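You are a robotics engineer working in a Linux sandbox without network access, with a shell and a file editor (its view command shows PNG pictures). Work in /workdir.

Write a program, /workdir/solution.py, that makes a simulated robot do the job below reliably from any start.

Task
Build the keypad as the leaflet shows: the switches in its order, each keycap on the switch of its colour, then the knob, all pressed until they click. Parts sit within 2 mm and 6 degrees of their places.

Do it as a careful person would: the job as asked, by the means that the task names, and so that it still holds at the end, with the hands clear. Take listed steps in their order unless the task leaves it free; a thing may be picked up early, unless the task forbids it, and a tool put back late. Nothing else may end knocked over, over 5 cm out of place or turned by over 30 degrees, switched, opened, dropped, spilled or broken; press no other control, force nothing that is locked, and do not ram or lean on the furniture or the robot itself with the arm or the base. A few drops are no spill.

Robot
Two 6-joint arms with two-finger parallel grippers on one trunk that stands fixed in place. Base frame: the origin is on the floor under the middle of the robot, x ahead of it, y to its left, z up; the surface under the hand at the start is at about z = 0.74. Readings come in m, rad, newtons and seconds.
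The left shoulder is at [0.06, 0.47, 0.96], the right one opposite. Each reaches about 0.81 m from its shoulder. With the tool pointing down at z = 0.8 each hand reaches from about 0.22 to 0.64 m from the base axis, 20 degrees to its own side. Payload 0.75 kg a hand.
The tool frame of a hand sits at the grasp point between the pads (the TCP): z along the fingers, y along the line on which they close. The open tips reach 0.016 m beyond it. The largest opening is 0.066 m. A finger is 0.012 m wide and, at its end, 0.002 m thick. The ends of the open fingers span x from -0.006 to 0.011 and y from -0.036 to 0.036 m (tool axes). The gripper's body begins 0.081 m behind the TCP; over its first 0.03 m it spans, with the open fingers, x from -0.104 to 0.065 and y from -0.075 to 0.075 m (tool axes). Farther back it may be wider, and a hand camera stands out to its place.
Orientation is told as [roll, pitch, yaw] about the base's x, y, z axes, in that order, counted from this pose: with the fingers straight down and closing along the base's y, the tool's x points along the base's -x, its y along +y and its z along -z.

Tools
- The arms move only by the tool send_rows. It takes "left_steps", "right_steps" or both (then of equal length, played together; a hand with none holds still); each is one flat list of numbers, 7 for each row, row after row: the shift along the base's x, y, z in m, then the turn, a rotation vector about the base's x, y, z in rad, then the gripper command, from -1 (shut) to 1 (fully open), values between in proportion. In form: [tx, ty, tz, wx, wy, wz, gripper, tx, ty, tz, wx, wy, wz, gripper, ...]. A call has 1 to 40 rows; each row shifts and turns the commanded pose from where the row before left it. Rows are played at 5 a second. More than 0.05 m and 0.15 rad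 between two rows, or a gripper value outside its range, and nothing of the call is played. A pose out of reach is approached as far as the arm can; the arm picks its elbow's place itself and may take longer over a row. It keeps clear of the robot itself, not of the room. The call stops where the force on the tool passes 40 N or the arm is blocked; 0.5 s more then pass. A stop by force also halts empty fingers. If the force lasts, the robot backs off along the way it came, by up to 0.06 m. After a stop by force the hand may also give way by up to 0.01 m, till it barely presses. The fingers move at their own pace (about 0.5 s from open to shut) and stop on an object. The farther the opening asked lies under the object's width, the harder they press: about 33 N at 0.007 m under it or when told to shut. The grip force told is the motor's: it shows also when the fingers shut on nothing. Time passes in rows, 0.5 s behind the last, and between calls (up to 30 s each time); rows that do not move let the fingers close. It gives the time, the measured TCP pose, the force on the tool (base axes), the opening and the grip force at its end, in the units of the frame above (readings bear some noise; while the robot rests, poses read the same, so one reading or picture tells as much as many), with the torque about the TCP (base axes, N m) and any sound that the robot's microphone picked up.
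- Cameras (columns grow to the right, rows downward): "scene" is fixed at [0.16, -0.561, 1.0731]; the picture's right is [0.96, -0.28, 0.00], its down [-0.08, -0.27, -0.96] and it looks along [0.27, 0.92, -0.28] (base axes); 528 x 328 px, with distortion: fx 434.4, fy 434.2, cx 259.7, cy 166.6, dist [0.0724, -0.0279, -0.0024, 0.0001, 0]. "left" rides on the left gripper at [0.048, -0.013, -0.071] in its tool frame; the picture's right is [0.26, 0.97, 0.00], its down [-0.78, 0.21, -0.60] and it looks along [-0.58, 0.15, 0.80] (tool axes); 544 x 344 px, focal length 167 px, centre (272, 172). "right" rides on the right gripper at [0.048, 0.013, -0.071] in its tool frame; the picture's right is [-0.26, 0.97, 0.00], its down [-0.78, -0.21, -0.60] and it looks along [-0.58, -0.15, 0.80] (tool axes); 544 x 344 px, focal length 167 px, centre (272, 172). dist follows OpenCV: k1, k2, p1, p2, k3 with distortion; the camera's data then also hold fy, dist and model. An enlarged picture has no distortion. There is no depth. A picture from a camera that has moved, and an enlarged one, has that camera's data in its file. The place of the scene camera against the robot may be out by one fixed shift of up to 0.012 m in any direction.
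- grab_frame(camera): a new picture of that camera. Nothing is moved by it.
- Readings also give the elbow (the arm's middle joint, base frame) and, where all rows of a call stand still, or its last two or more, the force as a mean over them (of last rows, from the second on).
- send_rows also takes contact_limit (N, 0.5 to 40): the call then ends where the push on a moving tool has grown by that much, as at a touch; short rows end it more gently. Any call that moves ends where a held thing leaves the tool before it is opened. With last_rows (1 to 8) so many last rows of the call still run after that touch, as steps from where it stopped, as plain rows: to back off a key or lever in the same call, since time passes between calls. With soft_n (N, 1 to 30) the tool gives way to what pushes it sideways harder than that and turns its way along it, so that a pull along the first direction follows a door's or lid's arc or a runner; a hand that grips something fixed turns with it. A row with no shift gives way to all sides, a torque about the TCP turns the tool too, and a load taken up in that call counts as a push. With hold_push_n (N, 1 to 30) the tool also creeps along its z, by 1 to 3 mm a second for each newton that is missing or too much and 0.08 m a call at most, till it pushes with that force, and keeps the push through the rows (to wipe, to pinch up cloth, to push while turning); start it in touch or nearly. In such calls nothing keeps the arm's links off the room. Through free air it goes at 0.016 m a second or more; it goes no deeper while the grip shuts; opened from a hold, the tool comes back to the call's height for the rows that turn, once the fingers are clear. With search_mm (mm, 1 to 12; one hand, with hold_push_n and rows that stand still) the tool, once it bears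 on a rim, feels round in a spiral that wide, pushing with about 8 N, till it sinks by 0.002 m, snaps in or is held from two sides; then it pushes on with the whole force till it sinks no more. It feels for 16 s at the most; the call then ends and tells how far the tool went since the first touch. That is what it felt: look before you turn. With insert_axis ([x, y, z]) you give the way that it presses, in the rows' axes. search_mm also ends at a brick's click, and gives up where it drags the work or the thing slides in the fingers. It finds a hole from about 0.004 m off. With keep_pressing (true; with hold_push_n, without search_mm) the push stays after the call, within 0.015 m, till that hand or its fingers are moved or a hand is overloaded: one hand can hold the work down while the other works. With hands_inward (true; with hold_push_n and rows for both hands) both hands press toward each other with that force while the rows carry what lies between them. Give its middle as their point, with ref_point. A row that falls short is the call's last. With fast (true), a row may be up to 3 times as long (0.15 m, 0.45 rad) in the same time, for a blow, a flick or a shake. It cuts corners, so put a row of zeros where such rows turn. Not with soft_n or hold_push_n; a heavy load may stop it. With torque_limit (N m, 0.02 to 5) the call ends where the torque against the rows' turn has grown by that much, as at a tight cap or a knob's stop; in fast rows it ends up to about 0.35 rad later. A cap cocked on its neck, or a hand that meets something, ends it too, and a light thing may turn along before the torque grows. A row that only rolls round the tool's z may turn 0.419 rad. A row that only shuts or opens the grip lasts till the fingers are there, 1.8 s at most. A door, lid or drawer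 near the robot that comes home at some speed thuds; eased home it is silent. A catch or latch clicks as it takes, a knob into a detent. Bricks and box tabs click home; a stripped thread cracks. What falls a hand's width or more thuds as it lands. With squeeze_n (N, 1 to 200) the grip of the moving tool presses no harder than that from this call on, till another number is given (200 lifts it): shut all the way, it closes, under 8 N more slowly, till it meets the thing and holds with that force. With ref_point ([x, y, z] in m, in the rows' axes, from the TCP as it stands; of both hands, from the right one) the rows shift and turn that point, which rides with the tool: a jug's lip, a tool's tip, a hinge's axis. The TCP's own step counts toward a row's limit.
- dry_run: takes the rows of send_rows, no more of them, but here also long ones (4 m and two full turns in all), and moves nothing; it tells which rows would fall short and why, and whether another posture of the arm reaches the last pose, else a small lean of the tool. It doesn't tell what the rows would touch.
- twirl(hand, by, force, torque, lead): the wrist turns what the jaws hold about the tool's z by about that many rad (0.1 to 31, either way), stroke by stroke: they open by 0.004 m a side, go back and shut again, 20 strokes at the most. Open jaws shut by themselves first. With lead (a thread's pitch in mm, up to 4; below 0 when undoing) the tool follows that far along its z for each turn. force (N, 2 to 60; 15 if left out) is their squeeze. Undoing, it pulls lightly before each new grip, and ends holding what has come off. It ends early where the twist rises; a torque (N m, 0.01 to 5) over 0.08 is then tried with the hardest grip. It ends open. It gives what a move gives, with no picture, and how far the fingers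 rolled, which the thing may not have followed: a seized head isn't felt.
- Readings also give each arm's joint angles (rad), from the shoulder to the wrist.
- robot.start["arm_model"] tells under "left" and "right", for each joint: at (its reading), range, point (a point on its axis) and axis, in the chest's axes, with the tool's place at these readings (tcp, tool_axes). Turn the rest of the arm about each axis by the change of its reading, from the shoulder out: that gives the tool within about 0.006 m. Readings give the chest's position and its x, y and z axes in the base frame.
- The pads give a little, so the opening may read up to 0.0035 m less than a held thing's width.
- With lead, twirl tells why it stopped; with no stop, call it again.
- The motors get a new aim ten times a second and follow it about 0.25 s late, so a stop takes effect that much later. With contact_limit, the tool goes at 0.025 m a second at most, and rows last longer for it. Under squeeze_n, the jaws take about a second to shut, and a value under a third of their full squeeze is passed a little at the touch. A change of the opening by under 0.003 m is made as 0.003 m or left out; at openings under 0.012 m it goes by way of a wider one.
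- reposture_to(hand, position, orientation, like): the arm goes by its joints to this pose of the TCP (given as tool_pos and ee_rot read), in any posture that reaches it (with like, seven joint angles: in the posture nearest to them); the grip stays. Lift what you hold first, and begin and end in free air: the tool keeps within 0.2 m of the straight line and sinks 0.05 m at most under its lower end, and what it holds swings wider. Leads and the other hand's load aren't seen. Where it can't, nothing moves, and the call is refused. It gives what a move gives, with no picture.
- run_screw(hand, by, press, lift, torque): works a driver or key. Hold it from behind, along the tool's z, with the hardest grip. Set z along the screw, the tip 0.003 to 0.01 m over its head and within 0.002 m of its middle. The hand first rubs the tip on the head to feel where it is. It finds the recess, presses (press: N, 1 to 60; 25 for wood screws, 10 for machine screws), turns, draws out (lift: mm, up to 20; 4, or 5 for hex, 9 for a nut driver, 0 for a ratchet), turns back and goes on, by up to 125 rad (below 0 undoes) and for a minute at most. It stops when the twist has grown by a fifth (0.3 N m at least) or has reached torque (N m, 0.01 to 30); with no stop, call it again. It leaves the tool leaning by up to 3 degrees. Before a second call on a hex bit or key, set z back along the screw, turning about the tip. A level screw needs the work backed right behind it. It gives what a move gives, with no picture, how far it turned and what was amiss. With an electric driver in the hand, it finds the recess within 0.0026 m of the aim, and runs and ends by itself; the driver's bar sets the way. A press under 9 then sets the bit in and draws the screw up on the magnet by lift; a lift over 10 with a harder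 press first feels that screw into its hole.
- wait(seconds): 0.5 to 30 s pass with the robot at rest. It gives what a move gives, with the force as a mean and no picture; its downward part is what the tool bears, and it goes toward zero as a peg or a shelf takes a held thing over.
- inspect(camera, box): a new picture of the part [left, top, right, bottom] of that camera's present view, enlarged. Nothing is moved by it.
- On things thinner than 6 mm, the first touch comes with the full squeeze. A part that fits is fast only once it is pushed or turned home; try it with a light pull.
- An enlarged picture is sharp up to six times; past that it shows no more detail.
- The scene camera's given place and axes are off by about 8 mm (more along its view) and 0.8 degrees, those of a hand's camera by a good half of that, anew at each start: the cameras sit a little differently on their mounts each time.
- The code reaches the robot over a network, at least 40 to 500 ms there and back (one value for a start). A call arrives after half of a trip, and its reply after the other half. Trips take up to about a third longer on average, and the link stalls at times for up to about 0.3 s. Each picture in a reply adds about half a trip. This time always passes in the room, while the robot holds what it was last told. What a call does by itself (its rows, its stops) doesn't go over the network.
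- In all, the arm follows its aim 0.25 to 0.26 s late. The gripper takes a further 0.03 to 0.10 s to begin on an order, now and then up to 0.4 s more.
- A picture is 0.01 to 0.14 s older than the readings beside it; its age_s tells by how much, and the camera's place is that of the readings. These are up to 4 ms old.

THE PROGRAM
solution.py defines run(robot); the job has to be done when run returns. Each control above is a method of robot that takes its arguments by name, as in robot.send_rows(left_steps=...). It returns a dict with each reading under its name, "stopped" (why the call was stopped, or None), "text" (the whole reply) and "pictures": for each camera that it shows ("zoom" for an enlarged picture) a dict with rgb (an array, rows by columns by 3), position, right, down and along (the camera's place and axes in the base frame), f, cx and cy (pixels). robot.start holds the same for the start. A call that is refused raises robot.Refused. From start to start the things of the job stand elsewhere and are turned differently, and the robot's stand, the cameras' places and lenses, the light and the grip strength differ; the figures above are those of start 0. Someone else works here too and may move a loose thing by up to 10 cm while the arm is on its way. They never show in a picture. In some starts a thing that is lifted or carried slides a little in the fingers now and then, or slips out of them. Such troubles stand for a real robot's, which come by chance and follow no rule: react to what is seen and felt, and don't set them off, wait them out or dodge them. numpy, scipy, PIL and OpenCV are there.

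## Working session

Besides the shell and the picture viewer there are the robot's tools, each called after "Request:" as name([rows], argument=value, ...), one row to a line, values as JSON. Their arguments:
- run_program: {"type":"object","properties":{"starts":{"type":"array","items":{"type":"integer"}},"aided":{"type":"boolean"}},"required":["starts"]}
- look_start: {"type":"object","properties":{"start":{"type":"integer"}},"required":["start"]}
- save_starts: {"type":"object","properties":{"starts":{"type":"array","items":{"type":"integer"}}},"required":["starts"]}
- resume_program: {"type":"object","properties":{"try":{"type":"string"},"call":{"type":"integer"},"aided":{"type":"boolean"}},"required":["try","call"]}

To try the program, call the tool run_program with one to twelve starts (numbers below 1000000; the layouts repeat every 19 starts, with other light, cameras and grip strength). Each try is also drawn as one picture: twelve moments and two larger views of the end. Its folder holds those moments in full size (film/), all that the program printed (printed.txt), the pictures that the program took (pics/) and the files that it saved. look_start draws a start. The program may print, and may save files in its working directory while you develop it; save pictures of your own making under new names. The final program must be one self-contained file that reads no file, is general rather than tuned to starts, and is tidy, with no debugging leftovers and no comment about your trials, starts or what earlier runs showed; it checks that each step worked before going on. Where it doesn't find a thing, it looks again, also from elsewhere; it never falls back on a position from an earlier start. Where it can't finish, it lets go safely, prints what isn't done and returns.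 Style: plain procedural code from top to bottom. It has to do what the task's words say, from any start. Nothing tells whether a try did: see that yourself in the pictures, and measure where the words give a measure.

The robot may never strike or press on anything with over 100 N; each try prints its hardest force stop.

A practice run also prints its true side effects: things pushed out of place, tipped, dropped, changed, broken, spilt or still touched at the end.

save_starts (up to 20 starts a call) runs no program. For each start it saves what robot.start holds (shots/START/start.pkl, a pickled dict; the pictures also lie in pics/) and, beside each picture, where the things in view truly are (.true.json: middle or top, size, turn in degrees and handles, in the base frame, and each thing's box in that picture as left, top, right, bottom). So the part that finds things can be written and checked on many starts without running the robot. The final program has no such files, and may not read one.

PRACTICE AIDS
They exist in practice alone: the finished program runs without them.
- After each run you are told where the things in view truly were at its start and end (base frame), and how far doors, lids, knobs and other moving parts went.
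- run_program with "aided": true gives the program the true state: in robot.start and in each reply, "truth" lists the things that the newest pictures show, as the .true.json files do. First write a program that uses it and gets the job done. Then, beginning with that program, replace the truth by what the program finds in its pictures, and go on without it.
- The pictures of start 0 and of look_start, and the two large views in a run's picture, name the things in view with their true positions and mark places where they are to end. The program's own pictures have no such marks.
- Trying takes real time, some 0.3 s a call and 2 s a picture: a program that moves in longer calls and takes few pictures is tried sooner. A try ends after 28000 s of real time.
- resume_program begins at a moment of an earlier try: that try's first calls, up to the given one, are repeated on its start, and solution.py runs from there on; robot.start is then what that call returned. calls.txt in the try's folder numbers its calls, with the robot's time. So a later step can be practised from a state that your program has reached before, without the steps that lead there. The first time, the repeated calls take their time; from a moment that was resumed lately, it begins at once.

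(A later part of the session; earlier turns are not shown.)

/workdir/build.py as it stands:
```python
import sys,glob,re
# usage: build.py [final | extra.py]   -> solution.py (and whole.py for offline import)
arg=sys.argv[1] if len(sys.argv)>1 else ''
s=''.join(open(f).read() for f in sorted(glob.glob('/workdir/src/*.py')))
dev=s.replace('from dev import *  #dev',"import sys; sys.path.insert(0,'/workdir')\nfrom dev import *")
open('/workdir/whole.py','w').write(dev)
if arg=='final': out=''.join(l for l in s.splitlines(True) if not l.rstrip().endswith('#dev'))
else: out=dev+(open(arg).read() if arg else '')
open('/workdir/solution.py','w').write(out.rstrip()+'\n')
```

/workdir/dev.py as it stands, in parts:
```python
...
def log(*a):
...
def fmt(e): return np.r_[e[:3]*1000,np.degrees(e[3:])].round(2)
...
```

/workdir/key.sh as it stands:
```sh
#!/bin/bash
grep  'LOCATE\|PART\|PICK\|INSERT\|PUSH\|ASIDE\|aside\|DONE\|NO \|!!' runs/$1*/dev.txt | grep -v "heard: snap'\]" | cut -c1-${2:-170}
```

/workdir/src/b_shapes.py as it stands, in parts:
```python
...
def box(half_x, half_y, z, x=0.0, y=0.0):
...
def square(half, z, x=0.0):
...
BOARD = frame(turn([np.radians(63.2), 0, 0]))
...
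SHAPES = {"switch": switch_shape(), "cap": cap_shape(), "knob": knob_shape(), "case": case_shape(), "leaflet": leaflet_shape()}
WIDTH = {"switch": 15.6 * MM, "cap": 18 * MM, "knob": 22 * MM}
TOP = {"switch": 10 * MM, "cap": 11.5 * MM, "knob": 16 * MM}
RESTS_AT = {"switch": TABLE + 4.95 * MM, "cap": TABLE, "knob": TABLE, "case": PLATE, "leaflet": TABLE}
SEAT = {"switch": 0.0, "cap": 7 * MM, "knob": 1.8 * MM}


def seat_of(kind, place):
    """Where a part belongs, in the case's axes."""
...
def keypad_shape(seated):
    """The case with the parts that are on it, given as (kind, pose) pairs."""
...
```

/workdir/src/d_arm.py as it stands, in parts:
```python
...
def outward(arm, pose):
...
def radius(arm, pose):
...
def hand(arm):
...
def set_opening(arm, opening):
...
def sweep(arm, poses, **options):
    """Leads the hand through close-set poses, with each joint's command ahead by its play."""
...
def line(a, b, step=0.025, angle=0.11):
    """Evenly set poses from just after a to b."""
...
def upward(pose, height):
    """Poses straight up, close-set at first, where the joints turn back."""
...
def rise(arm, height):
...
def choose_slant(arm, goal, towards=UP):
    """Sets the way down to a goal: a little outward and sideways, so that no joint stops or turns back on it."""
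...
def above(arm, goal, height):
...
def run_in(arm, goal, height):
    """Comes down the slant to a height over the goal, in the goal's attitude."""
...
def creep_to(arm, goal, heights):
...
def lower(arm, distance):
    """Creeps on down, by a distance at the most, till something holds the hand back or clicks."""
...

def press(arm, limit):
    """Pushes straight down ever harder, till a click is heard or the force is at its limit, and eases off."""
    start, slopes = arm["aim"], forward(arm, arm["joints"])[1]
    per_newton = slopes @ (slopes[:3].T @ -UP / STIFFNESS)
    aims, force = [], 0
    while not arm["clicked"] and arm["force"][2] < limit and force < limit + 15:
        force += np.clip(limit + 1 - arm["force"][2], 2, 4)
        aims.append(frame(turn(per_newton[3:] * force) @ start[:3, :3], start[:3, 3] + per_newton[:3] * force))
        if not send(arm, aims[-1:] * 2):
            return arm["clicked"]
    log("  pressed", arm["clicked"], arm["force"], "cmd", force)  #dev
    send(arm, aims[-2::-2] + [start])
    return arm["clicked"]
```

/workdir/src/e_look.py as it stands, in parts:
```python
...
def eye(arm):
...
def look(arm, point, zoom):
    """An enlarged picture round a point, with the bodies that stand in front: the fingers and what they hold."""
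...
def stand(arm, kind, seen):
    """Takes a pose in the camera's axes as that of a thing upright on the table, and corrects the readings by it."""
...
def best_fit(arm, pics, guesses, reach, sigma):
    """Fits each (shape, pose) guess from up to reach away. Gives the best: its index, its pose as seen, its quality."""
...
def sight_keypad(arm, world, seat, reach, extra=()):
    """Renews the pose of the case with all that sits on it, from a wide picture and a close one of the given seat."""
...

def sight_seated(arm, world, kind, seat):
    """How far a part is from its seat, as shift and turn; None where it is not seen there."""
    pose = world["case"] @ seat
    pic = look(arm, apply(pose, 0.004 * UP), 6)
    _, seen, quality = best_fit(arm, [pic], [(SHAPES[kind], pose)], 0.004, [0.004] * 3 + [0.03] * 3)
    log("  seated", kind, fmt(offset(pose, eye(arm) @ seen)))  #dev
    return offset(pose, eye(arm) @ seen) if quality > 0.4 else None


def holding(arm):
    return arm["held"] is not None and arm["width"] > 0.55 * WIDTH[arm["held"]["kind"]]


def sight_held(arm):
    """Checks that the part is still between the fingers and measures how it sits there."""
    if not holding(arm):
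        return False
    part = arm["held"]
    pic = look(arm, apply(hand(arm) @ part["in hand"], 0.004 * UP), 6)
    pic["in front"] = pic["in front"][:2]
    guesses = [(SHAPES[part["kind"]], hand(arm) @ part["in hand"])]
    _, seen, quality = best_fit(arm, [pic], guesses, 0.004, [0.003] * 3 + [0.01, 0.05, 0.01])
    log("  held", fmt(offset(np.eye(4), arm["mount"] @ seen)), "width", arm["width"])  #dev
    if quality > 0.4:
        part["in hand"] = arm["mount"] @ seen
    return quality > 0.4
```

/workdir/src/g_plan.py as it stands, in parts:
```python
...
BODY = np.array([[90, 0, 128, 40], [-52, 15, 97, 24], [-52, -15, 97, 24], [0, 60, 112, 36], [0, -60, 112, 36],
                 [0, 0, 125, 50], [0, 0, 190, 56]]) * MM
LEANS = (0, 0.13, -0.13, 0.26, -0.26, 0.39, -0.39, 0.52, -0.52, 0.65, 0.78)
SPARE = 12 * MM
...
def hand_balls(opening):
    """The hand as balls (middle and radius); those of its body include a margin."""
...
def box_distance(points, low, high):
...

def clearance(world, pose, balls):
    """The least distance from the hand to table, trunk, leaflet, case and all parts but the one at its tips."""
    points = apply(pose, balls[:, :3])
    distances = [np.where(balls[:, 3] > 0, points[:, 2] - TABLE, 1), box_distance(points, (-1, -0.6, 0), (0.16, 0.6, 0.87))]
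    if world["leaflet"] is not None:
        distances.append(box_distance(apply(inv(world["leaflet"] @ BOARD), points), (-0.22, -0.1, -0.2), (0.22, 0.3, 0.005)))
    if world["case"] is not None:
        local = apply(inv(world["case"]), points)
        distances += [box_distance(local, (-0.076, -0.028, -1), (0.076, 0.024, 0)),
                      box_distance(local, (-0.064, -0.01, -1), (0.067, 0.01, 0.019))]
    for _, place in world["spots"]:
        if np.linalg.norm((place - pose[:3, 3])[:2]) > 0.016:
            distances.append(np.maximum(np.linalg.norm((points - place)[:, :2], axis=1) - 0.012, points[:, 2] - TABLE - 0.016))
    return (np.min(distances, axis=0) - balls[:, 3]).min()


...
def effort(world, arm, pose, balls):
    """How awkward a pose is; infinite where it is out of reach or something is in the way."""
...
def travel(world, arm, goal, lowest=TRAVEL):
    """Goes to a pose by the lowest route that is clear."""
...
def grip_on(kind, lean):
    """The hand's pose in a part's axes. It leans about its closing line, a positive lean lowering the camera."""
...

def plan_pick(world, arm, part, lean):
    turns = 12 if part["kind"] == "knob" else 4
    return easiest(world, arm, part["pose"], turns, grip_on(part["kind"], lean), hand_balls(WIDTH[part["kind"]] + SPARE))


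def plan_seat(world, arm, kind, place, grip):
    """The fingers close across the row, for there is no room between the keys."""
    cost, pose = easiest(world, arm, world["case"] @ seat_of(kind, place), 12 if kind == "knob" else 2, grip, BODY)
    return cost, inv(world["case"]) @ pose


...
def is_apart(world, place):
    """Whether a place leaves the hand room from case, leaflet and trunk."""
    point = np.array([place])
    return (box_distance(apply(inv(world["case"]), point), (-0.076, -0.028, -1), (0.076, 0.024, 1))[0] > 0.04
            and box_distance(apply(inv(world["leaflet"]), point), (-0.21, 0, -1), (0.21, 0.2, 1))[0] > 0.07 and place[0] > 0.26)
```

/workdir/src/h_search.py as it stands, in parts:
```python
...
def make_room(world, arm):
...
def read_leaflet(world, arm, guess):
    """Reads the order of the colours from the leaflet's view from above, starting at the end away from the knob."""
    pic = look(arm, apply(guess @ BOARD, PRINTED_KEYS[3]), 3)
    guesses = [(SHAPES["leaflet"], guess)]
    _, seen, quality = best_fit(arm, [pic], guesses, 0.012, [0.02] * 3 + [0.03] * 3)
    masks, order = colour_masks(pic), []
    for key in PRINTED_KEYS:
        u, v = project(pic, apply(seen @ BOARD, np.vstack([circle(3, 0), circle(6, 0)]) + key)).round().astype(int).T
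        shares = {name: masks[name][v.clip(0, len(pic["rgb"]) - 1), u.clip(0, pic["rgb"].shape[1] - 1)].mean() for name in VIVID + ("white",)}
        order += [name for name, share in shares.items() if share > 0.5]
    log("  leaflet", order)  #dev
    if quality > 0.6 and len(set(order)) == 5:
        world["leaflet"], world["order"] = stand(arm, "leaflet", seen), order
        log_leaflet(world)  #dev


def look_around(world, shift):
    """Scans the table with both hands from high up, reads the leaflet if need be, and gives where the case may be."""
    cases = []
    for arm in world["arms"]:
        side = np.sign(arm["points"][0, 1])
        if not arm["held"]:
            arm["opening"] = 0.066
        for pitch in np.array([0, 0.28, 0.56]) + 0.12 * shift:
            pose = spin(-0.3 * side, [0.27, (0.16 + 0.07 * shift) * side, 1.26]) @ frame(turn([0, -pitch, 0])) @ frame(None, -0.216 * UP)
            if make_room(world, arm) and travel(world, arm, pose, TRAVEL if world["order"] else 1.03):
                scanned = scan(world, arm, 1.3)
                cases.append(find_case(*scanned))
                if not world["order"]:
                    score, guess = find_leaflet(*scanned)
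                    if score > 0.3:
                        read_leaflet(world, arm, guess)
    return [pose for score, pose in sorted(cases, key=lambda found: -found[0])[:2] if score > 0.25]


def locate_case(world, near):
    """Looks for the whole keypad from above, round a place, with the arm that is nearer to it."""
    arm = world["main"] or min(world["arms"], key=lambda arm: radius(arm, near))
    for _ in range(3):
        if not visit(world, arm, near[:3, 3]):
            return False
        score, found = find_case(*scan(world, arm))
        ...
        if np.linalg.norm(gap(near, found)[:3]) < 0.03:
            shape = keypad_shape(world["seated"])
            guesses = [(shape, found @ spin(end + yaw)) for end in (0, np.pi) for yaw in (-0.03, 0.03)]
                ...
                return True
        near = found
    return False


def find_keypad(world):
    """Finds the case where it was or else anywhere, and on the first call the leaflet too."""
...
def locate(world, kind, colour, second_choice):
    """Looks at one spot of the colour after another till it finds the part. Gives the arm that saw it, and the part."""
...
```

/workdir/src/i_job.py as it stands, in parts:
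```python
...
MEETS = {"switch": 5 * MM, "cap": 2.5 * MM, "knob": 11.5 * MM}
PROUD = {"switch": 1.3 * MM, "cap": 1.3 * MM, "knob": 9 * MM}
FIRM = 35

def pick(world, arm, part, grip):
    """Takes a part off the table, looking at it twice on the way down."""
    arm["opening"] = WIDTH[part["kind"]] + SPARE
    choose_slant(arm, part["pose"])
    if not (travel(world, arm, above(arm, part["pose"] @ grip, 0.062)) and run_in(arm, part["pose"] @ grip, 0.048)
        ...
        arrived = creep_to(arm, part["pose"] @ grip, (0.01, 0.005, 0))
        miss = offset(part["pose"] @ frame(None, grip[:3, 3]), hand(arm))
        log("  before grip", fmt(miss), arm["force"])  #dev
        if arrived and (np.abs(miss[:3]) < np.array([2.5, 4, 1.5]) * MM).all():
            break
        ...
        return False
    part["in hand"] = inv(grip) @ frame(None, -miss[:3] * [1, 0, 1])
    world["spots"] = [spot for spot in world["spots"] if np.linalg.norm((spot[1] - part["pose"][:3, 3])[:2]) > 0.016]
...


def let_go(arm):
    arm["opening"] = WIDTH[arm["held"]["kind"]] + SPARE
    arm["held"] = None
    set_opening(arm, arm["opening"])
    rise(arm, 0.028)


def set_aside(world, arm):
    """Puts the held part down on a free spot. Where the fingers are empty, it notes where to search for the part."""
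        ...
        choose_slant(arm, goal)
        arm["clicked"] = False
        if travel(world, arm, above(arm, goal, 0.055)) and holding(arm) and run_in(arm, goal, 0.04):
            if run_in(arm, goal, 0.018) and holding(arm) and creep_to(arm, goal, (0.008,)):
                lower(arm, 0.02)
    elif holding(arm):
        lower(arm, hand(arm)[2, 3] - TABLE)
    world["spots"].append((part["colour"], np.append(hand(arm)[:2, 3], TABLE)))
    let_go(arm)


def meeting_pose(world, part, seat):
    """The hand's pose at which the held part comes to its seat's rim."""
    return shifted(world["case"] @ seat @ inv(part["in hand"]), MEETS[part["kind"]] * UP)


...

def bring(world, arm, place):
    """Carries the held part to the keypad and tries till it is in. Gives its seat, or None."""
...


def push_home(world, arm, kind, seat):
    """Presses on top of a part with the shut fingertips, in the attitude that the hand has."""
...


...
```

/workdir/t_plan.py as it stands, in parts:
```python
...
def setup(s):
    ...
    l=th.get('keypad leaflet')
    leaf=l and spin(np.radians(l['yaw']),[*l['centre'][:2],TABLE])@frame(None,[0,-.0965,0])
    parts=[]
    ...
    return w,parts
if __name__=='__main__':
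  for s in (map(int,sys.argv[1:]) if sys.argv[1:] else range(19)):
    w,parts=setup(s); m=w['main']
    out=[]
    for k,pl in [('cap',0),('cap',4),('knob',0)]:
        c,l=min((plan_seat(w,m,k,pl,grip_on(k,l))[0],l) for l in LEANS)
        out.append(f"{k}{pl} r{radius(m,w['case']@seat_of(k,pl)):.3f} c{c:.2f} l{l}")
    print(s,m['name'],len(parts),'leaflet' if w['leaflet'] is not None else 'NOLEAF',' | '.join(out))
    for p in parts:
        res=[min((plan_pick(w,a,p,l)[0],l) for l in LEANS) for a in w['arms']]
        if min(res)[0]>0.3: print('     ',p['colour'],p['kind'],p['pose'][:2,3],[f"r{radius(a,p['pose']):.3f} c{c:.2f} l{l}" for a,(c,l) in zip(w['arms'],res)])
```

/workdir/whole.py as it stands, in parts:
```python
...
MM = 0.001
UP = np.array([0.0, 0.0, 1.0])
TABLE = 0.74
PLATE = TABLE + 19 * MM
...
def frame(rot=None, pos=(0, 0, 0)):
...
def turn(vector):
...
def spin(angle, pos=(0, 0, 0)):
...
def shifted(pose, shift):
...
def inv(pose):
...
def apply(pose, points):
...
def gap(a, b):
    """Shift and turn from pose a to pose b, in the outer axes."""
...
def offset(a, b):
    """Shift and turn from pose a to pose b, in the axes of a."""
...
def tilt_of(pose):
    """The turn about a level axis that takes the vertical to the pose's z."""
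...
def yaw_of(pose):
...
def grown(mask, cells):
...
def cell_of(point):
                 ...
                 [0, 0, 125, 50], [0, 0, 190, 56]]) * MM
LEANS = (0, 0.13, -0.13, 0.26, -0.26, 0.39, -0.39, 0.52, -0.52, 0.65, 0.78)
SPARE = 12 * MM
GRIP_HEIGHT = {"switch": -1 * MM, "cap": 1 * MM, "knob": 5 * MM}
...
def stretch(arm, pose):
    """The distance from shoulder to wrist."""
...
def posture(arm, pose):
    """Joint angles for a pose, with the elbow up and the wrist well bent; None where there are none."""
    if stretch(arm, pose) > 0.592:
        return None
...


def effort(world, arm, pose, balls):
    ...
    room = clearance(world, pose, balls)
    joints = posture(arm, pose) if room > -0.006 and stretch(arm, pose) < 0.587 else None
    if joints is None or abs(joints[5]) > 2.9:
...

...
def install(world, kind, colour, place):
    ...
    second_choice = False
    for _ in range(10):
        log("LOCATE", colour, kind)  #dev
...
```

View /workdir/tmp/t.png

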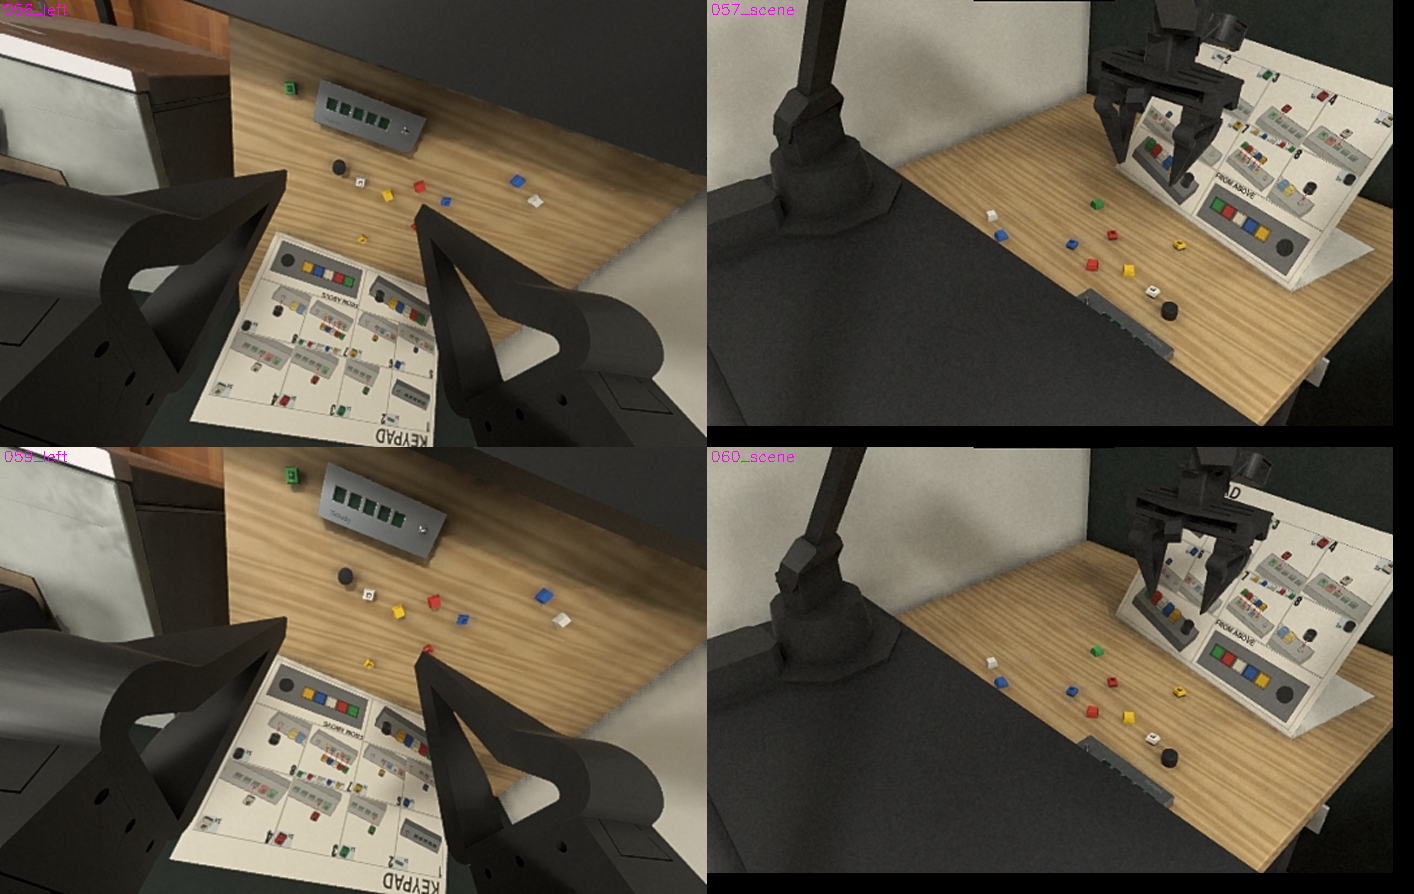

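```bash
cd /workdir && cat > st_ins.py <<'E'
import sys,glob,re,numpy as np
np.set_printoptions(precision=2,suppress=True,linewidth=200)
num=lambda s:np.array([float(x) for x in re.findall(r'-?\d+\.?\d*',s)])
rows=[]
for f in sorted(sum([glob.glob(f'runs/{r}*/dev.txt') for r in sys.argv[2:]],[])):
    for l in open(f):
        if l.startswith('PICK'): lean=float(l.split()[4])
        if l.startswith('  aim miss'): aim=num(l)
        if l.startswith('  at rim'): rim=num(l)
        if l.startswith('  lowered'): low=num(l)
        if l.startswith('  INSERT '+sys.argv[1]):
            e=num(l); rows.append((f[5:17],lean,rim,low,e,'True' in l))
for f,lean,rim,low,e,c in sorted(rows,key=lambda r:np.abs(r[3][:2]).max()):
    print(f,f'{lean:5.2f}','rim',rim[:3],'low',low[:3],'yaw',low[5],'end',e[:3],'CLICK' if c else 'in' if e[2]<3.3 else 'MISS')
E
python3 st_ins.py switch 022 023
```

```text
023_start203  0.00 rim [-0.32 -0.59  4.61] low [0.12 0.06 1.4 ] yaw 0.04 end [0.14 0.14 1.31] in
023_start192  0.00 rim [ 0.64 -0.01  5.12] low [ 0.45 -0.07  1.42] yaw 0.01 end [ 0.04 -1.13  1.43] in
023_start201  0.00 rim [-0.21  0.26  5.48] low [0.13 0.46 1.58] yaw 0.18 end [0.2  0.38 1.59] in
023_start192 -0.26 rim [-0.66  0.31  4.44] low [-0.25 -0.49  3.05] yaw -0.52 end [-0.16 -0.46  1.62] in
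023_start203  0.00 rim [-1.15 -1.19  4.77] low [ 0.06 -0.49  0.86] yaw 0.08 end [-0.04 -0.25  0.17] CLICK
023_start192  0.00 rim [-0.71  0.88  4.32] low [-0.51 -0.17  3.63] yaw 0.06 end [0.16 0.23 1.14] in
023_start203  0.00 rim [-1.81 -0.51  4.87] low [-0.58 -0.17  1.46] yaw 0.18 end [-0.42 -0.21  1.36] in
022_start0/d  0.00 rim [0.12 0.01 5.93] low [0.16 0.59 2.43] yaw -0.09 end [0.17 0.65 2.43] in
023_start201  0.00 rim [-0.45 -0.5   5.19] low [0.61 0.56 0.98] yaw 0.08 end [0.52 0.46 1.1 ] in
022_start0/d  0.00 rim [0.01 0.31 4.13] low [0.09 0.62 1.03] yaw 0.33 end [0.4  0.76 0.44] CLICK
022_start0/d  0.00 rim [ 0.65 -0.21  5.24] low [0.16 0.64 4.04] yaw 0.03 end [-0.02  0.89  3.25] in
023_start201  0.00 rim [0.55 0.43 4.76] low [-0.42 -0.66  4.27] yaw 0.27 end [-0.2  -0.05  1.47] in
022_start0/d  0.00 rim [ 0.33 -0.39  4.8 ] low [0.26 0.71 1.59] yaw 0.06 end [0.11 0.7  1.98] in
022_start0/d  0.00 rim [-0.04  0.6   5.45] low [0.58 0.73 4.35] yaw 0.1 end [0.6  1.12 3.96] MISS
023_start201  0.00 rim [0.07 0.1  4.5 ] low [0.52 0.75 3.69] yaw 0.11 end [0.57 0.73 3.48] MISS
023_start201  0.00 rim [ 0.15 -0.64  4.67] low [0.02 0.75 1.47] yaw 0.44 end [0.11 0.8  1.37] in
022_start0/d  0.00 rim [0.36 0.15 5.29] low [0.41 0.76 2.99] yaw -0.04 end [0.98 0.73 1.79] in
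023_start201  0.00 rim [ 0.44 -0.25  5.74] low [0.25 0.8  1.43] yaw -0.1 end [0.3  0.83 1.42] in
022_start0/d  0.00 rim [1.03 0.22 5.4 ] low [0.47 0.86 4.  ] yaw -0.06 end [0.46 0.96 4.  ] MISS
022_start0/d  0.00 rim [1.14 0.31 4.91] low [0.57 1.06 4.41] yaw 0.01 end [0.53 1.13 4.31] MISS
023_start192 -0.26 rim [-0.48  0.19  4.94] low [-1.07 -0.53  3.75] yaw -0.33 end [-0.77 -1.54  2.67] in
023_start192  0.00 rim [-0.18 -0.26  6.  ] low [-0.44 -1.17  4.5 ] yaw -0.05 end [-0.42 -0.87  3.29] in
023_start192  0.00 rim [-0.41 -0.06  5.32] low [-1.   -1.6   4.93] yaw 0.1 end [-0.95 -1.8   4.52] MISS
022_start0/d  0.00 rim [1.18 0.5  5.86] low [1.65 1.56 5.05] yaw -0.06 end [1.62 1.55 4.96] MISS
023_start201  0.00 rim [-1.44  0.77  4.82] low [-1.79 -0.26  4.63] yaw -0.2 end [-1.76 -0.55  3.33] MISS
022_start0/d  0.00 rim [-0.65 -2.88  4.94] low [-0.53 -2.76  4.83] yaw 0.16 end [-0.36 -2.5   4.73] MISS
```

```bash
cd /workdir && ls runs/023_start201/*sight_held* | head -40 | tr '\n' ' '; python3 tile.py tmp/t.png 3 1.0 $(ls runs/023_start201/*sight_held* | sed -n '2p;16p;18p') $(ls runs/022_start0/*sight_held* | tail -7 | sed -n '1p;4p;7p')
```

```text
runs/023_start201/015_sight_held.jpg runs/023_start201/019_sight_held.jpg runs/023_start201/022_sight_held.jpg runs/023_start201/036_sight_held.jpg runs/023_start201/039_sight_held.jpg runs/023_start201/050_sight_held.jpg runs/023_start201/053_sight_held.jpg runs/023_start201/054_sight_held.jpg runs/023_start201/057_sight_held.jpg runs/023_start201/068_sight_held.jpg runs/023_start201/071_sight_held.jpg runs/023_start201/080_sight_held.jpg runs/023_start201/083_sight_held.jpg runs/023_start201/084_sight_held.jpg runs/023_start201/087_sight_held.jpg runs/023_start201/096_sight_held.jpg runs/023_start201/099_sight_held.jpg runs/023_start201/101_sight_held.jpg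 runs/023_start201/102_sight_held.jpg runs/023_start201/103_sight_held.jpg runs/023_start201/104_sight_held.jpg runs/023_start201/105_sight_held.jpg runs/023_start201/106_sight_held.jpg runs/023_start201/111_sight_held.jpg runs/023_start201/114_sight_held.jpg runs/023_start201/116_sight_held.jpg runs/023_start201/118_sight_held.jpg runs/023_start201/119_sight_held.jpg runs/023_start201/120_sight_held.jpg runs/023_start201/121_sight_held.jpg runs/023_start201/122_sight_held.jpg runs/023_start201/123_sight_held.jpg runs/023_start201/128_sight_held.jpg runs/023_start201/131_sight_held.jpg runs/023_start201/132_sight_held.jpg runs/023_start201/133_sight_held.jpg runs/023_start201/134_sight_held.jpg runs/023_start201/135_sight_held.jpg runs/023_start201/136_sight_held.jpg runs/023_start201/141_sight_held.jpg 
```

View /workdir/tmp/t.png

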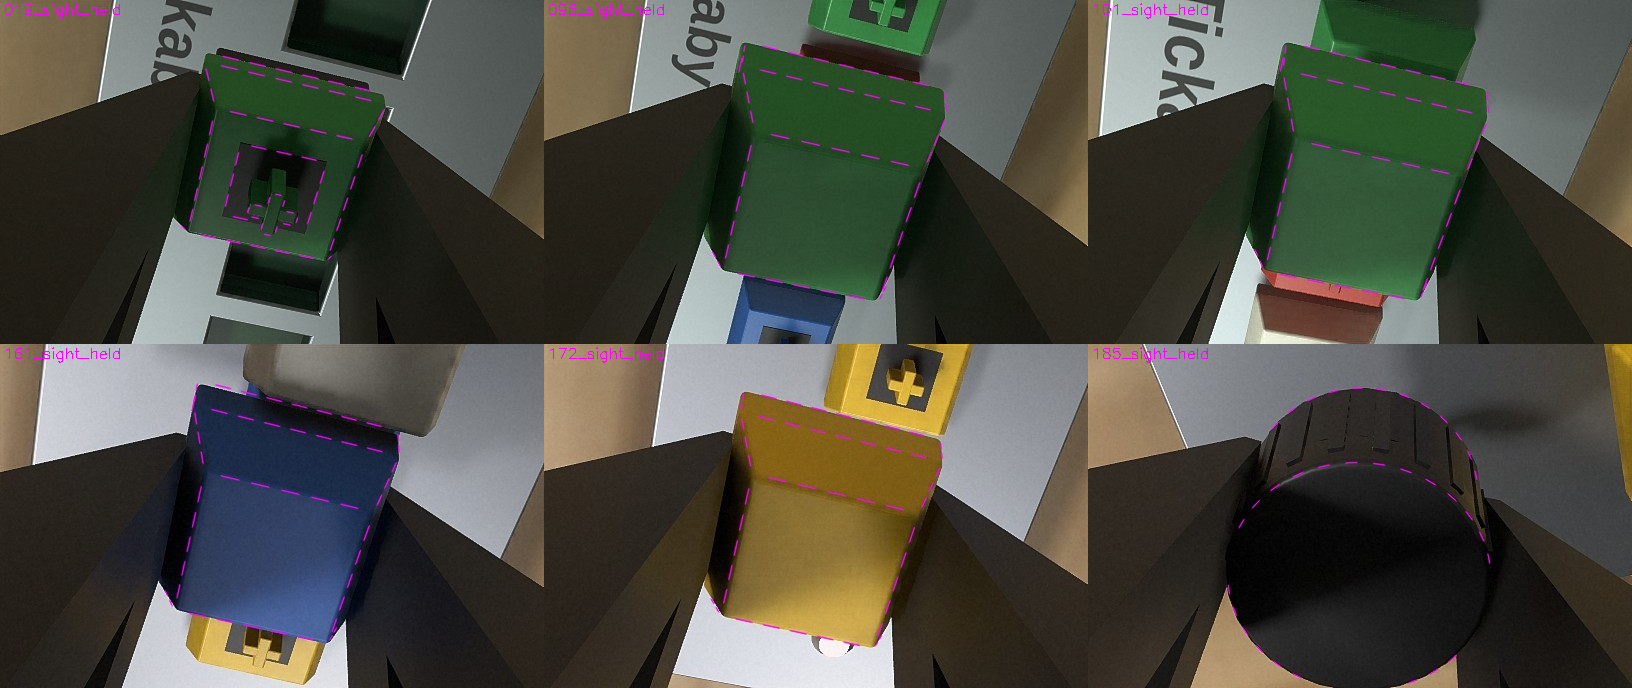

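```bash
cd /workdir && cp -r src tmp/src_v1 && python3 - <<'E'
def sub(p,a,b):
    s=open(p).read(); assert s.count(a)==1,(p,a,s.count(a)); open(p,'w').write(s.replace(a,b))
def cut(p,a,b,new):
    s=open(p).read(); i=s.index(a); j=s.index(b,i) if b else len(s); open(p,'w').write(s[:i]+new+s[j:])
D,E_,G,H,I='src/d_arm.py','src/e_look.py','src/g_plan.py','src/h_search.py','src/i_job.py'
sub(D,'''def press(arm, limit):
    """Pushes straight down ever harder, till a click is heard or the force is at its limit, and eases off."""''','''def press(arm, limit, floor):
    """Pushes straight down ever harder, till it clicks or force or height is at its limit, and eases off."""''')
sub(D,'''arm["force"][2] < limit and force < limit + 15:''','''arm["force"][2] < limit and force < limit + 15 and hand(arm)[2, 3] > floor:''')
cut(E_,'def sight_seated','def holding','''def sight_seated(arm, world, kind, seat):
    """How far a part is from its seat, as shift and turn; None where it is not seen there."""
    pose = world["case"] @ seat
    pic = look(arm, apply(pose, 0.006 * UP), 6)
    guesses = [(SHAPES[kind], shifted(pose, height * UP)) for height in np.arange(0, PROUD[kind] + MM, 2 * MM)]
    _, seen, quality = best_fit(arm, [pic], guesses, 0.003, [0.003] * 3 + [0.03] * 3)
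    log("  seated", kind, fmt(offset(pose, eye(arm) @ seen)))  #dev
    return offset(pose, eye(arm) @ seen) if quality > 0.4 else None


''')
sub('src/b_shapes.py','''SEAT = {"switch": 0.0, "cap": 7 * MM, "knob": 1.8 * MM}
''','''SEAT = {"switch": 0.0, "cap": 7 * MM, "knob": 1.8 * MM}
PROUD = {"switch": 1.3 * MM, "cap": 1.3 * MM, "knob": 9 * MM}
''')
sub(I,'''PROUD = {"switch": 1.3 * MM, "cap": 1.3 * MM, "knob": 9 * MM}
''','')
sub(G,'''        distances.append(box_distance(apply(inv(world["leaflet"] @ BOARD), points), (-0.22, -0.1, -0.2), (0.22, 0.3, 0.005)))
''','''        to_board = box_distance(apply(inv(world["leaflet"] @ BOARD), points), (-0.24, -0.1, -0.2), (0.24, 0.3, 0.025))
        distances.append(np.where(points[:, 2] > TABLE + 0.04, to_board, 1))
''')
cut(G,'def plan_pick','def plan_seat','''def span(kind, grip):
    """The width of a part along the closing line."""
    return WIDTH[kind] * (1 if kind == "knob" else np.abs(grip[:2, 1]).sum())


def plan_pick(world, arm, part, lean, askew):
    """The best grip with this lean, after its effort. With askew, closing fingers may have to turn the part square."""
    options = []
    for twist in np.radians(range(0, 360, 15 if askew or part["kind"] == "knob" else 90)):
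        grip = spin(twist) @ grip_on(part["kind"], lean)
        width = span(part["kind"], grip)
        cost = effort(world, arm, part["pose"] @ grip, hand_balls(width + SPARE))
        options.append((cost + width / WIDTH[part["kind"]] - 1, grip))
    return min(options, key=lambda option: option[0])


''')
open(G,'a').write('''

def plan_shift(world):
    """The shortest clear slide of the case after which the main hand can stand upright over every seat."""
    table = ~grown(~grown(world["table"], 20), 32)
    places = np.array([place for _, place in world["spots"]]).reshape(-1, 3)
    steps = np.arange(-14, 15) * 0.01
    best = (np.inf, None)
    for shift in sorted((np.array([x, y, 0]) for x in steps for y in steps), key=np.linalg.norm):
        if 5 * np.linalg.norm(shift) > best[0]:
            break
        case = shifted(world["case"], shift)
        gaps = np.array([case_distance(shifted(world["case"], shift * share), places) for share in np.linspace(0, 1, 12)])
        if (gaps >= gaps[0].clip(max=0.025)).all() and all(table[cell_of(end)] for end in apply(case, box(70, 0, 0))):
            cost = max(plan_seat({**world, "case": case}, world["main"], kind, place, grip_on(kind, 0))[0]
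                       for kind, place in (("switch", 0), ("switch", 4), ("knob", 0)))
            best = min(best, (cost + 5 * np.linalg.norm(shift), shift), key=lambda option: option[0])
    return best[1]
''')
sub(G,'''def clearance(world''','''def case_distance(case, points):
    return box_distance(apply(inv(case), points), (-0.076, -0.028, -1), (0.076, 0.024, 0))


def clearance(world''')
sub(G,'''        local = apply(inv(world["case"]), points)
        distances += [box_distance(local, (-0.076, -0.028, -1), (0.076, 0.024, 0)),
                      box_distance(local, (-0.064, -0.01, -1), (0.067, 0.01, 0.019))]
''','''        distances += [case_distance(world["case"], points),
                      box_distance(apply(inv(world["case"]), points), (-0.064, -0.01, -1), (0.06, 0.01, 0.019))]
''')
sub(G,'''    return (box_distance(apply(inv(world["case"]), point), (-0.076, -0.028, -1), (0.076, 0.024, 1))[0] > 0.04
            and box_distance(apply(inv(world["leaflet"]), point), (-0.21, 0, -1), (0.21, 0.2, 1))[0] > 0.07 and place[0] > 0.26)''','''    return (case_distance(world["case"], point)[0] > 0.04 and place[0] > 0.26
            and box_distance(apply(inv(world["leaflet"]), point), (-0.21, 0, -1), (0.21, 0.2, 1))[0] > 0.08)''')
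sub(H,'''        world["leaflet"], world["order"] = stand(arm, "leaflet", seen), order
''','''        pose = eye(arm) @ seen
        world["leaflet"], world["order"] = spin(yaw_of(pose), [*pose[:2, 3], TABLE]), order
''')
sub('src/b_shapes.py',', "case": PLATE, "leaflet": TABLE}',', "case": PLATE}')
sub(H,'np.array([0, 0.28, 0.56]) + 0.12 * shift','np.array([-0.27, 0, 0.27, 0.54]) + 0.08 * shift')
sub(H,'''    arm = world["main"] or min(world["arms"], key=lambda arm: radius(arm, near))
''','''    arm = min(world["arms"], key=lambda arm: radius(arm, near) - holding(arm))
''')
cut(H,'''            shape = keypad_shape(world["seated"])''','''        near = found''','''            shape, pics = keypad_shape(world["seated"]), [look(arm, found[:3, 3], 2.2)]
            guesses = [(shape, found @ spin(end + yaw)) for end in (0, np.pi) for yaw in (-0.1, -0.05, 0, 0.05, 0.1)]
            seen = best_fit(arm, pics, guesses, 0.009, [0.01] * 3 + [0.04] * 3)[1]
            _, seen, quality = best_fit(arm, pics, [(shape, eye(arm) @ seen)], 0.003, [0.01] * 3 + [0.04] * 3)
            if quality > 0.6:
                world["case"], world["main"] = stand(arm, "case", seen), arm
                return True
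''')
sub(I,'''    arm["opening"] = WIDTH[part["kind"]] + SPARE
    choose_slant(arm, part["pose"])''','''    arm["opening"] = span(part["kind"], grip) + SPARE
    choose_slant(arm, part["pose"])''')
sub(I,'''        miss = offset(part["pose"] @ frame(None, grip[:3, 3]), hand(arm))
''','''        squared = part["pose"] @ spin(yaw_of(grip))
        miss = squared[:3, :3].T @ gap(part["pose"] @ grip, hand(arm))[:3]
''')
sub(I,'''log("  before grip", fmt(miss), arm["force"])''','''log("  before grip", miss * 1000, arm["force"])''')
sub(I,'''(np.abs(miss[:3]) < np.array''','''(np.abs(miss) < np.array''')
sub(I,'''inv(grip) @ frame(None, -miss[:3] * [1, 0, 1])''','''inv(grip) @ spin(yaw_of(grip)) @ frame(None, -miss * [1, 0, 1])''')
sub(I,'''    arm["opening"] = WIDTH[arm["held"]["kind"]] + SPARE
    arm["held"] = None
    set_opening(arm, arm["opening"])
''','''    arm["held"] = None
    set_opening(arm, arm["width"] + SPARE)
''')
cut(I,'''    arm["clicked"] = False
    creep_to(arm, goal, (0,))''','def bring','''    arm["clicked"] = False
    creep_to(arm, shifted(goal, -0.5 * MM * outward(arm, goal)), (0,))
    log("  at rim", fmt(offset(world["case"] @ seat, hand(arm) @ part["in hand"])), arm["force"])  #dev
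    lower(arm, MEETS[kind] + 0.002)
    log("  lowered", fmt(offset(world["case"] @ seat, hand(arm) @ part["in hand"])), arm["force"])  #dev
    if not holding(arm):
        return False
    press(arm, 14 if kind == "switch" else FIRM, goal[2, 3] - MEETS[kind] - 2 * MM)
    depth = offset(world["case"] @ seat, hand(arm) @ part["in hand"])
    log("  INSERT", kind, arm["clicked"], fmt(depth))  #dev
    return arm["clicked"] or (depth[2] < PROUD[kind] + 1.7 * MM and np.linalg.norm(depth[:2]) < 2.5 * MM)


''')
sub(I,'''    part = arm["held"]
    for _ in range(3):
        goal = meeting_pose''','''    part, kind = arm["held"], arm["held"]["kind"]
    for _ in range(3):
        goal = meeting_pose''')
cut(I,'def push_home','def run','''def push_home(world, arm, kind, seat, height):
    """Presses with the shut fingertips on a part that stands a height over its seat, in the attitude that the hand has."""
    home = frame(hand(arm)[:3, :3], apply(world["case"] @ seat, TOP[kind] * UP))
    goal = shifted(home, (height + 2 * MM) * UP)
    set_opening(arm, 0)
    if run_in(arm, goal, 0.014) and creep_to(arm, goal, (0.007, 0)):
        lower(arm, height + 0.005)
        press(arm, FIRM, home[2, 3] - 4 * MM)
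    log("  PUSH", arm["clicked"], fmt(offset(world["case"] @ seat, hand(arm))))  #dev
    rise(arm, 0.018)
    set_opening(arm, WIDTH[kind] + SPARE)


def settle(world, arm, kind, seat):
    """Checks that a part that was let go sits on its seat, and pushes it home if it has not clicked yet."""
    for _ in range(4):
        lifted = shifted(seat, (0 if arm["clicked"] else PROUD[kind]) * UP)
        off = sight_seated(arm, world, kind, seat) if sight_keypad(arm, world, seat, 0.004, [(kind, lifted)]) else None
        if arm["clicked"]:
            return True
        if off is None or np.linalg.norm(off[:2]) > 3 * MM:
            return False
        push_home(world, arm, kind, seat, max(off[2], PROUD[kind]))
    return arm["clicked"]


def shift_case(world):
    """Slides the case by the knob's shaft to where its seats are easy to reach."""
    arm, shaft, shift = world["main"], seat_of("knob", 0), plan_shift(world)
    grips = [shaft @ spin(twist, 6 * MM * UP) @ frame(turn([0, -lean, 0])) for lean in LEANS for twist in np.radians(range(0, 360, 15))]
    costs = [np.inf] if shift is None else [max(effort(world, arm, shifted(world["case"], share * shift) @ grip, BODY) for share in (0, 1))
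                                            for grip in grips]
    log("SHIFT", shift, round(min(costs), 2))  #dev
    if not (np.isfinite(min(costs)) and make_room(world, arm)):
        return
    grip = grips[np.argmin(costs)]
    arm["opening"] = 0.022
    choose_slant(arm, world["case"] @ grip)
    if (travel(world, arm, above(arm, world["case"] @ grip, 0.055)) and run_in(arm, world["case"] @ grip, 0.04)
            and sight_keypad(arm, world, shaft, 0.008) and run_in(arm, world["case"] @ grip, 0.018)
            and creep_to(arm, world["case"] @ grip, (0.01, 0.005, 0)) and set_opening(arm, 0) and arm["width"] > 2 * MM):
        start = hand(arm)
        sweep(arm, upward(start, 0.003) + line(shifted(start, 0.003 * UP), shifted(start, shift + 0.002 * UP), 0.004))
        world["case"] = shifted(world["case"], gap(start, hand(arm))[:3] * [1, 1, 0])
    let_go(arm)
    find_keypad(world)


def install(world, kind, colour, place):
    """Gets one part into its place. One that is too far for that is first brought nearer, by either arm."""
    second_choice = False
    for attempt in range(10):
        seats = {lean: plan_seat(world, world["main"], kind, place, grip_on(kind, lean))[0] for lean in LEANS if abs(lean) < 0.3}
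        if min(seats.values()) > (0.25 if attempt == 0 else 1):
            shift_case(world)
            continue
        log("LOCATE", colour, kind)  #dev
        arm, part = locate(world, kind, colour, second_choice)
        if part is None:
            return False
        picks = {lean: plan_pick(world, arm, part, lean, False) for lean in seats}
        lean = min(seats, key=lambda lean: picks[lean][0] + seats[lean])
        at_once = arm is world["main"] and picks[lean][0] + seats[lean] < 1
        cost, grip = picks[lean] if at_once else min((plan_pick(world, arm, part, lean, True) for lean in LEANS), key=lambda option: option[0])
        log("PICK", arm["name"], "direct" if at_once else "relay", "lean", round(np.linalg.norm(tilt_of(grip)), 2), "twist", round(np.degrees(yaw_of(grip))), "cost", round(cost, 2), round(seats[lean], 2), "radius", round(radius(arm, part["pose"]), 3))  #dev
        second_choice = not np.isfinite(cost) and not second_choice
        if not np.isfinite(cost):
            continue
        picked = pick(world, arm, part, grip)
        seat = bring(world, arm, place) if picked and at_once else None
        if seat is not None:
            let_go(arm)
            if settle(world, arm, kind, seat):
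                world["seated"].append((kind, seat_of(kind, place)))
                return True
        elif arm["held"]:
            log("ASIDE", picked, holding(arm))  #dev
            set_aside(world, arm)
    return False


''')
E
python3 build.py; sed -i 's/LOCATE\\|PART/LOCATE\\|SHIFT\\|PART/' key.sh
python3 - <<'E'
s=open('/workdir/t_plan.py').read()
i=s.index("if __name__")
s=s[:i].replace("    leaf=l and","    l=l or {2:dict(yaw=-94.5,centre=[.815,.11]),11:dict(yaw=-79,centre=[.784,.196])}.get(s)\n    leaf=l and")+'''if __name__=='__main__':
  import time
  for s in (map(int,sys.argv[1:]) if sys.argv[1:] else range(19)):
    w,parts=setup(s); m=w['main']
    out=[]; worst=0
    for k,pl in [('switch',0),('switch',4),('knob',0)]:
        c,l=min((plan_seat(w,m,k,pl,grip_on(k,l))[0],l) for l in LEANS[:5]); worst=max(worst,c)
        out.append(f"{k}{pl} r{radius(m,w['case']@seat_of(k,pl)):.3f} c{c:.2f} l{l}")
    t=time.time()
    print(s,m['name'],len(parts),'leaflet' if w['leaflet'] is not None else 'NOLEAF',' | '.join(out),*([plan_shift(w),round(time.time()-t,1)] if worst>.25 else []))
    for p in parts:
        if min(plan_pick(w,a,p,l,False)[0] for a in w['arms'] for l in LEANS[:5])<.5: continue
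        res=[min((plan_pick(w,a,p,l,True)+(l,) for l in LEANS),key=lambda o:o[0]) for a in w['arms']]
        print('     ',p['colour'],p['kind'],p['pose'][:2,3],[f"r{radius(a,p['pose']):.3f} c{c:.2f} l{l} t{np.degrees(yaw_of(g))%90:.0f}" for a,(c,g,l) in zip(w['arms'],res)])
'''
open('/workdir/t_plan.py','w').write(s)
E
time python3 t_plan.py
```

```text
0 left 11 leaflet switch0 r0.457 c0.02 l0 | switch4 r0.507 c0.02 l0 | knob0 r0.532 c0.00 l0
1 left 11 NOLEAF switch0 r0.562 c0.00 l0 | switch4 r0.497 c0.00 l0 | knob0 r0.469 c0.00 l0
      yellow cap [0.53 0.02] ['r0.649 c0.67 l0.65 t0', 'r0.683 c1.05 l0.65 t75']
2 left 11 leaflet switch0 r0.566 c0.03 l0 | switch4 r0.603 c0.38 l-0.26 | knob0 r0.622 c0.31 l0.26 None 1.0
      green switch [0.65 0.19] ['r0.658 c0.63 l-0.39 t90', 'r0.886 cinf l0 t0']
      yellow cap [ 0.58 -0.01] ['r0.707 c1.37 l0.78 t75', 'r0.695 c1.10 l0.65 t75']
3 left 11 NOLEAF switch0 r0.552 c0.03 l0 | switch4 r0.499 c0.03 l0 | knob0 r0.477 c0.00 l0
4 left 11 leaflet switch0 r0.517 cinf l-0.26 | switch4 r0.447 cinf l-0.26 | knob0 r0.416 c0.13 l-0.13 [0.03 0.   0.  ] 0.7
5 left 11 leaflet switch0 r0.621 cinf l-0.26 | switch4 r0.583 c0.21 l-0.13 | knob0 r0.568 c0.03 l0 None 1.0
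      yellow cap [0.62 0.02] ['r0.720 cinf l0 t0', 'r0.744 cinf l0 t0']
6 left 11 leaflet switch0 r0.470 c0.01 l0 | switch4 r0.423 c0.01 l0 | knob0 r0.404 c0.00 l0
      yellow cap [ 0.48 -0.02] ['r0.642 c0.58 l-0.52 t0', 'r0.618 c0.50 l0.39 t0']
7 left 11 leaflet switch0 r0.554 c0.03 l0 | switch4 r0.581 c0.18 l-0.13 | knob0 r0.597 c0.20 l0.13
8 left 11 NOLEAF switch0 r0.480 c0.00 l0 | switch4 r0.415 c0.00 l0 | knob0 r0.387 c0.00 l0
9 left 11 leaflet switch0 r0.534 c0.06 l0 | switch4 r0.476 c0.01 l0 | knob0 r0.451 c0.00 l0
      green switch [0.53 0.02] ['r0.650 c0.67 l0.65 t90', 'r0.674 c0.96 l-0.52 t60']
10 left 11 leaflet switch0 r0.554 c0.02 l0 | switch4 r0.489 c0.02 l0 | knob0 r0.461 c0.00 l0
      yellow switch [ 0.53 -0.03] ['r0.687 c0.70 l0.65 t0', 'r0.642 c0.41 l0.39 t0']
11 left 11 leaflet switch0 r0.519 c0.03 l0 | switch4 r0.568 c0.03 l0 | knob0 r0.592 c0.16 l0.13
      red switch [ 0.58 -0.05] ['r0.733 cinf l0 t0', 'r0.665 c0.83 l0.65 t0']
      yellow cap [ 0.56 -0.01] ['r0.690 c0.75 l0.65 t0', 'r0.676 c0.66 l-0.52 t0']
12 right 11 leaflet switch0 r0.576 c0.13 l0.13 | switch4 r0.530 c0.00 l0 | knob0 r0.512 c0.00 l0
      yellow switch [ 0.57 -0.07] ['r0.747 cinf l0 t0', 'r0.648 c0.46 l0.39 t0']
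13 right 10 leaflet switch0 r0.435 c0.00 l0 | switch4 r0.508 c0.00 l0 | knob0 r0.541 c0.00 l0
      white switch [ 0.51 -0.01] ['r0.656 c0.56 l0.52 t90', 'r0.641 c0.40 l0.39 t0']
14 left 11 leaflet switch0 r0.529 c0.27 l0.26 | switch4 r0.457 c0.01 l0 | knob0 r0.425 c0.00 l0 [-0.01  0.    0.  ] 0.2
15 left 11 leaflet switch0 r0.514 c0.03 l0 | switch4 r0.568 c0.03 l0 | knob0 r0.595 c0.19 l0.13
      green cap [ 0.53 -0.  ] ['r0.663 c0.68 l0.39 t0', 'r0.659 c0.55 l0.52 t90']
16 left 11 leaflet switch0 r0.597 c0.27 l0.26 | switch4 r0.544 c0.01 l0 | knob0 r0.522 c0.00 l0 None 2.4
17 right 11 leaflet switch0 r0.562 c0.02 l0 | switch4 r0.488 c0.02 l0 | knob0 r0.455 c0.00 l0
      red switch [ 0.61 -0.18] ['r0.851 cinf l0 t0', 'r0.618 c0.81 l0.39 t45']
      black knob [ 0.59 -0.02] ['r0.716 c1.48 l0.78 t75', 'r0.695 c0.77 l0.65 t60']
18 left 11 NOLEAF switch0 r0.601 c0.26 l0.26 | switch4 r0.544 c0.00 l0 | knob0 r0.519 c0.00 l0 None 2.9
real	0m27.374s
user	0m26.505s
sys	0m0.095s
```

```bash
cd /workdir && cat > ed.py <<'E'
def sub(p,a,b):
    s=open(p).read(); assert s.count(a)==1,(p,a,s.count(a)); open(p,'w').write(s.replace(a,b))
def cut(p,a,b,new):
    s=open(p).read(); i=s.index(a); j=s.index(b,i) if b else len(s); open(p,'w').write(s[:i]+new+s[j:])
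A,B,C,D,E_,F,G,H,I=['/workdir/src/'+n+'.py' for n in 'a_geometry b_shapes c_fit d_arm e_look f_find g_plan h_search i_job'.split()]
E
python3 - <<'E'
from ed import *
sub(G,'0.65, 0.78)','0.65, 0.78, 0.87)')
sub(G,'stretch(arm, pose) > 0.592','stretch(arm, pose) > 0.594')
sub(G,'stretch(arm, pose) < 0.587','stretch(arm, pose) < 0.59')
sub(G,'SPARE = 12','SEAT_LEANS = LEANS[:5]\nSPARE = 12')
cut(G,'def plan_shift',None,'''def plan_shift(world):
    """A short slide of the case, past the loose parts, after which the main hand reaches every seat well."""
    table = ~grown(~grown(world["table"], 20), 32)
    places = np.array([place for _, place in world["spots"]]).reshape(-1, 3)
    steps = np.arange(-14, 15) * 0.01
    options = []
    for shift in (np.array([x, y, 0]) for x in steps for y in steps):
        gaps = np.array([case_distance(shifted(world["case"], shift * share), places) for share in np.linspace(0, 1, 12)])
        if all(table[cell_of(end + shift)] for end in apply(world["case"], box(70, 0, 0))):
            options.append((4 * np.linalg.norm(shift) + 20 * (gaps[0].clip(max=0.025) - gaps.min(axis=0)).clip(min=0).sum(), shift))
    best = (np.inf, None)
    for cost, shift in sorted(options, key=lambda option: option[0]):
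        moved = {**world, "case": shifted(world["case"], shift)}
        if cost < best[0]:
            cost += max(min(plan_seat(moved, world["main"], kind, place, grip_on(kind, lean))[0] for lean in SEAT_LEANS)
                        for kind, place in (("switch", 0), ("switch", 4), ("knob", 0)))
            best = min(best, (cost, shift), key=lambda option: option[0])
    return best[1]
''')
sub(I,'''for lean in LEANS if abs(lean) < 0.3}
        if min(seats.values()) > (0.25 if attempt == 0 else 1):''','''for lean in SEAT_LEANS}
        if min(seats.values()) > 0.5:''')
sub(I,'for attempt in range(10)','for _ in range(10)')
E
python3 build.py; python3 t_plan.py 2 4 5 16 17 18
```

```text
2 left 11 leaflet switch0 r0.566 c0.03 l0 | switch4 r0.603 c0.38 l-0.26 | knob0 r0.622 c0.31 l0.26 [-0.03  0.01  0.  ] 4.7
      green switch [0.65 0.19] ['r0.658 c0.63 l-0.39 t90', 'r0.886 cinf l0 t0']
      yellow cap [ 0.58 -0.01] ['r0.707 c1.37 l0.78 t75', 'r0.695 c1.10 l0.65 t75']
4 left 11 leaflet switch0 r0.517 cinf l-0.26 | switch4 r0.447 cinf l-0.26 | knob0 r0.416 c0.13 l-0.13 [0.03 0.   0.  ] 5.6
5 left 11 leaflet switch0 r0.621 cinf l-0.26 | switch4 r0.583 c0.21 l-0.13 | knob0 r0.568 c0.03 l0 [-0.04  0.04  0.  ] 7.1
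      yellow cap [0.62 0.02] ['r0.720 cinf l0 t0', 'r0.744 cinf l0 t0']
16 left 11 leaflet switch0 r0.597 c0.27 l0.26 | switch4 r0.544 c0.01 l0 | knob0 r0.522 c0.00 l0 [0.   0.01 0.  ] 6.9
17 right 11 leaflet switch0 r0.562 c0.02 l0 | switch4 r0.488 c0.02 l0 | knob0 r0.455 c0.00 l0
      red switch [ 0.61 -0.18] ['r0.851 cinf l0 t0', 'r0.618 c0.81 l0.39 t45']
      black knob [ 0.59 -0.02] ['r0.716 c1.23 l0.87 t60', 'r0.695 c0.77 l0.65 t60']
18 left 11 NOLEAF switch0 r0.601 c0.26 l0.26 | switch4 r0.544 c0.00 l0 | knob0 r0.519 c0.00 l0 [-0.01  0.01  0.  ] 5.7
```

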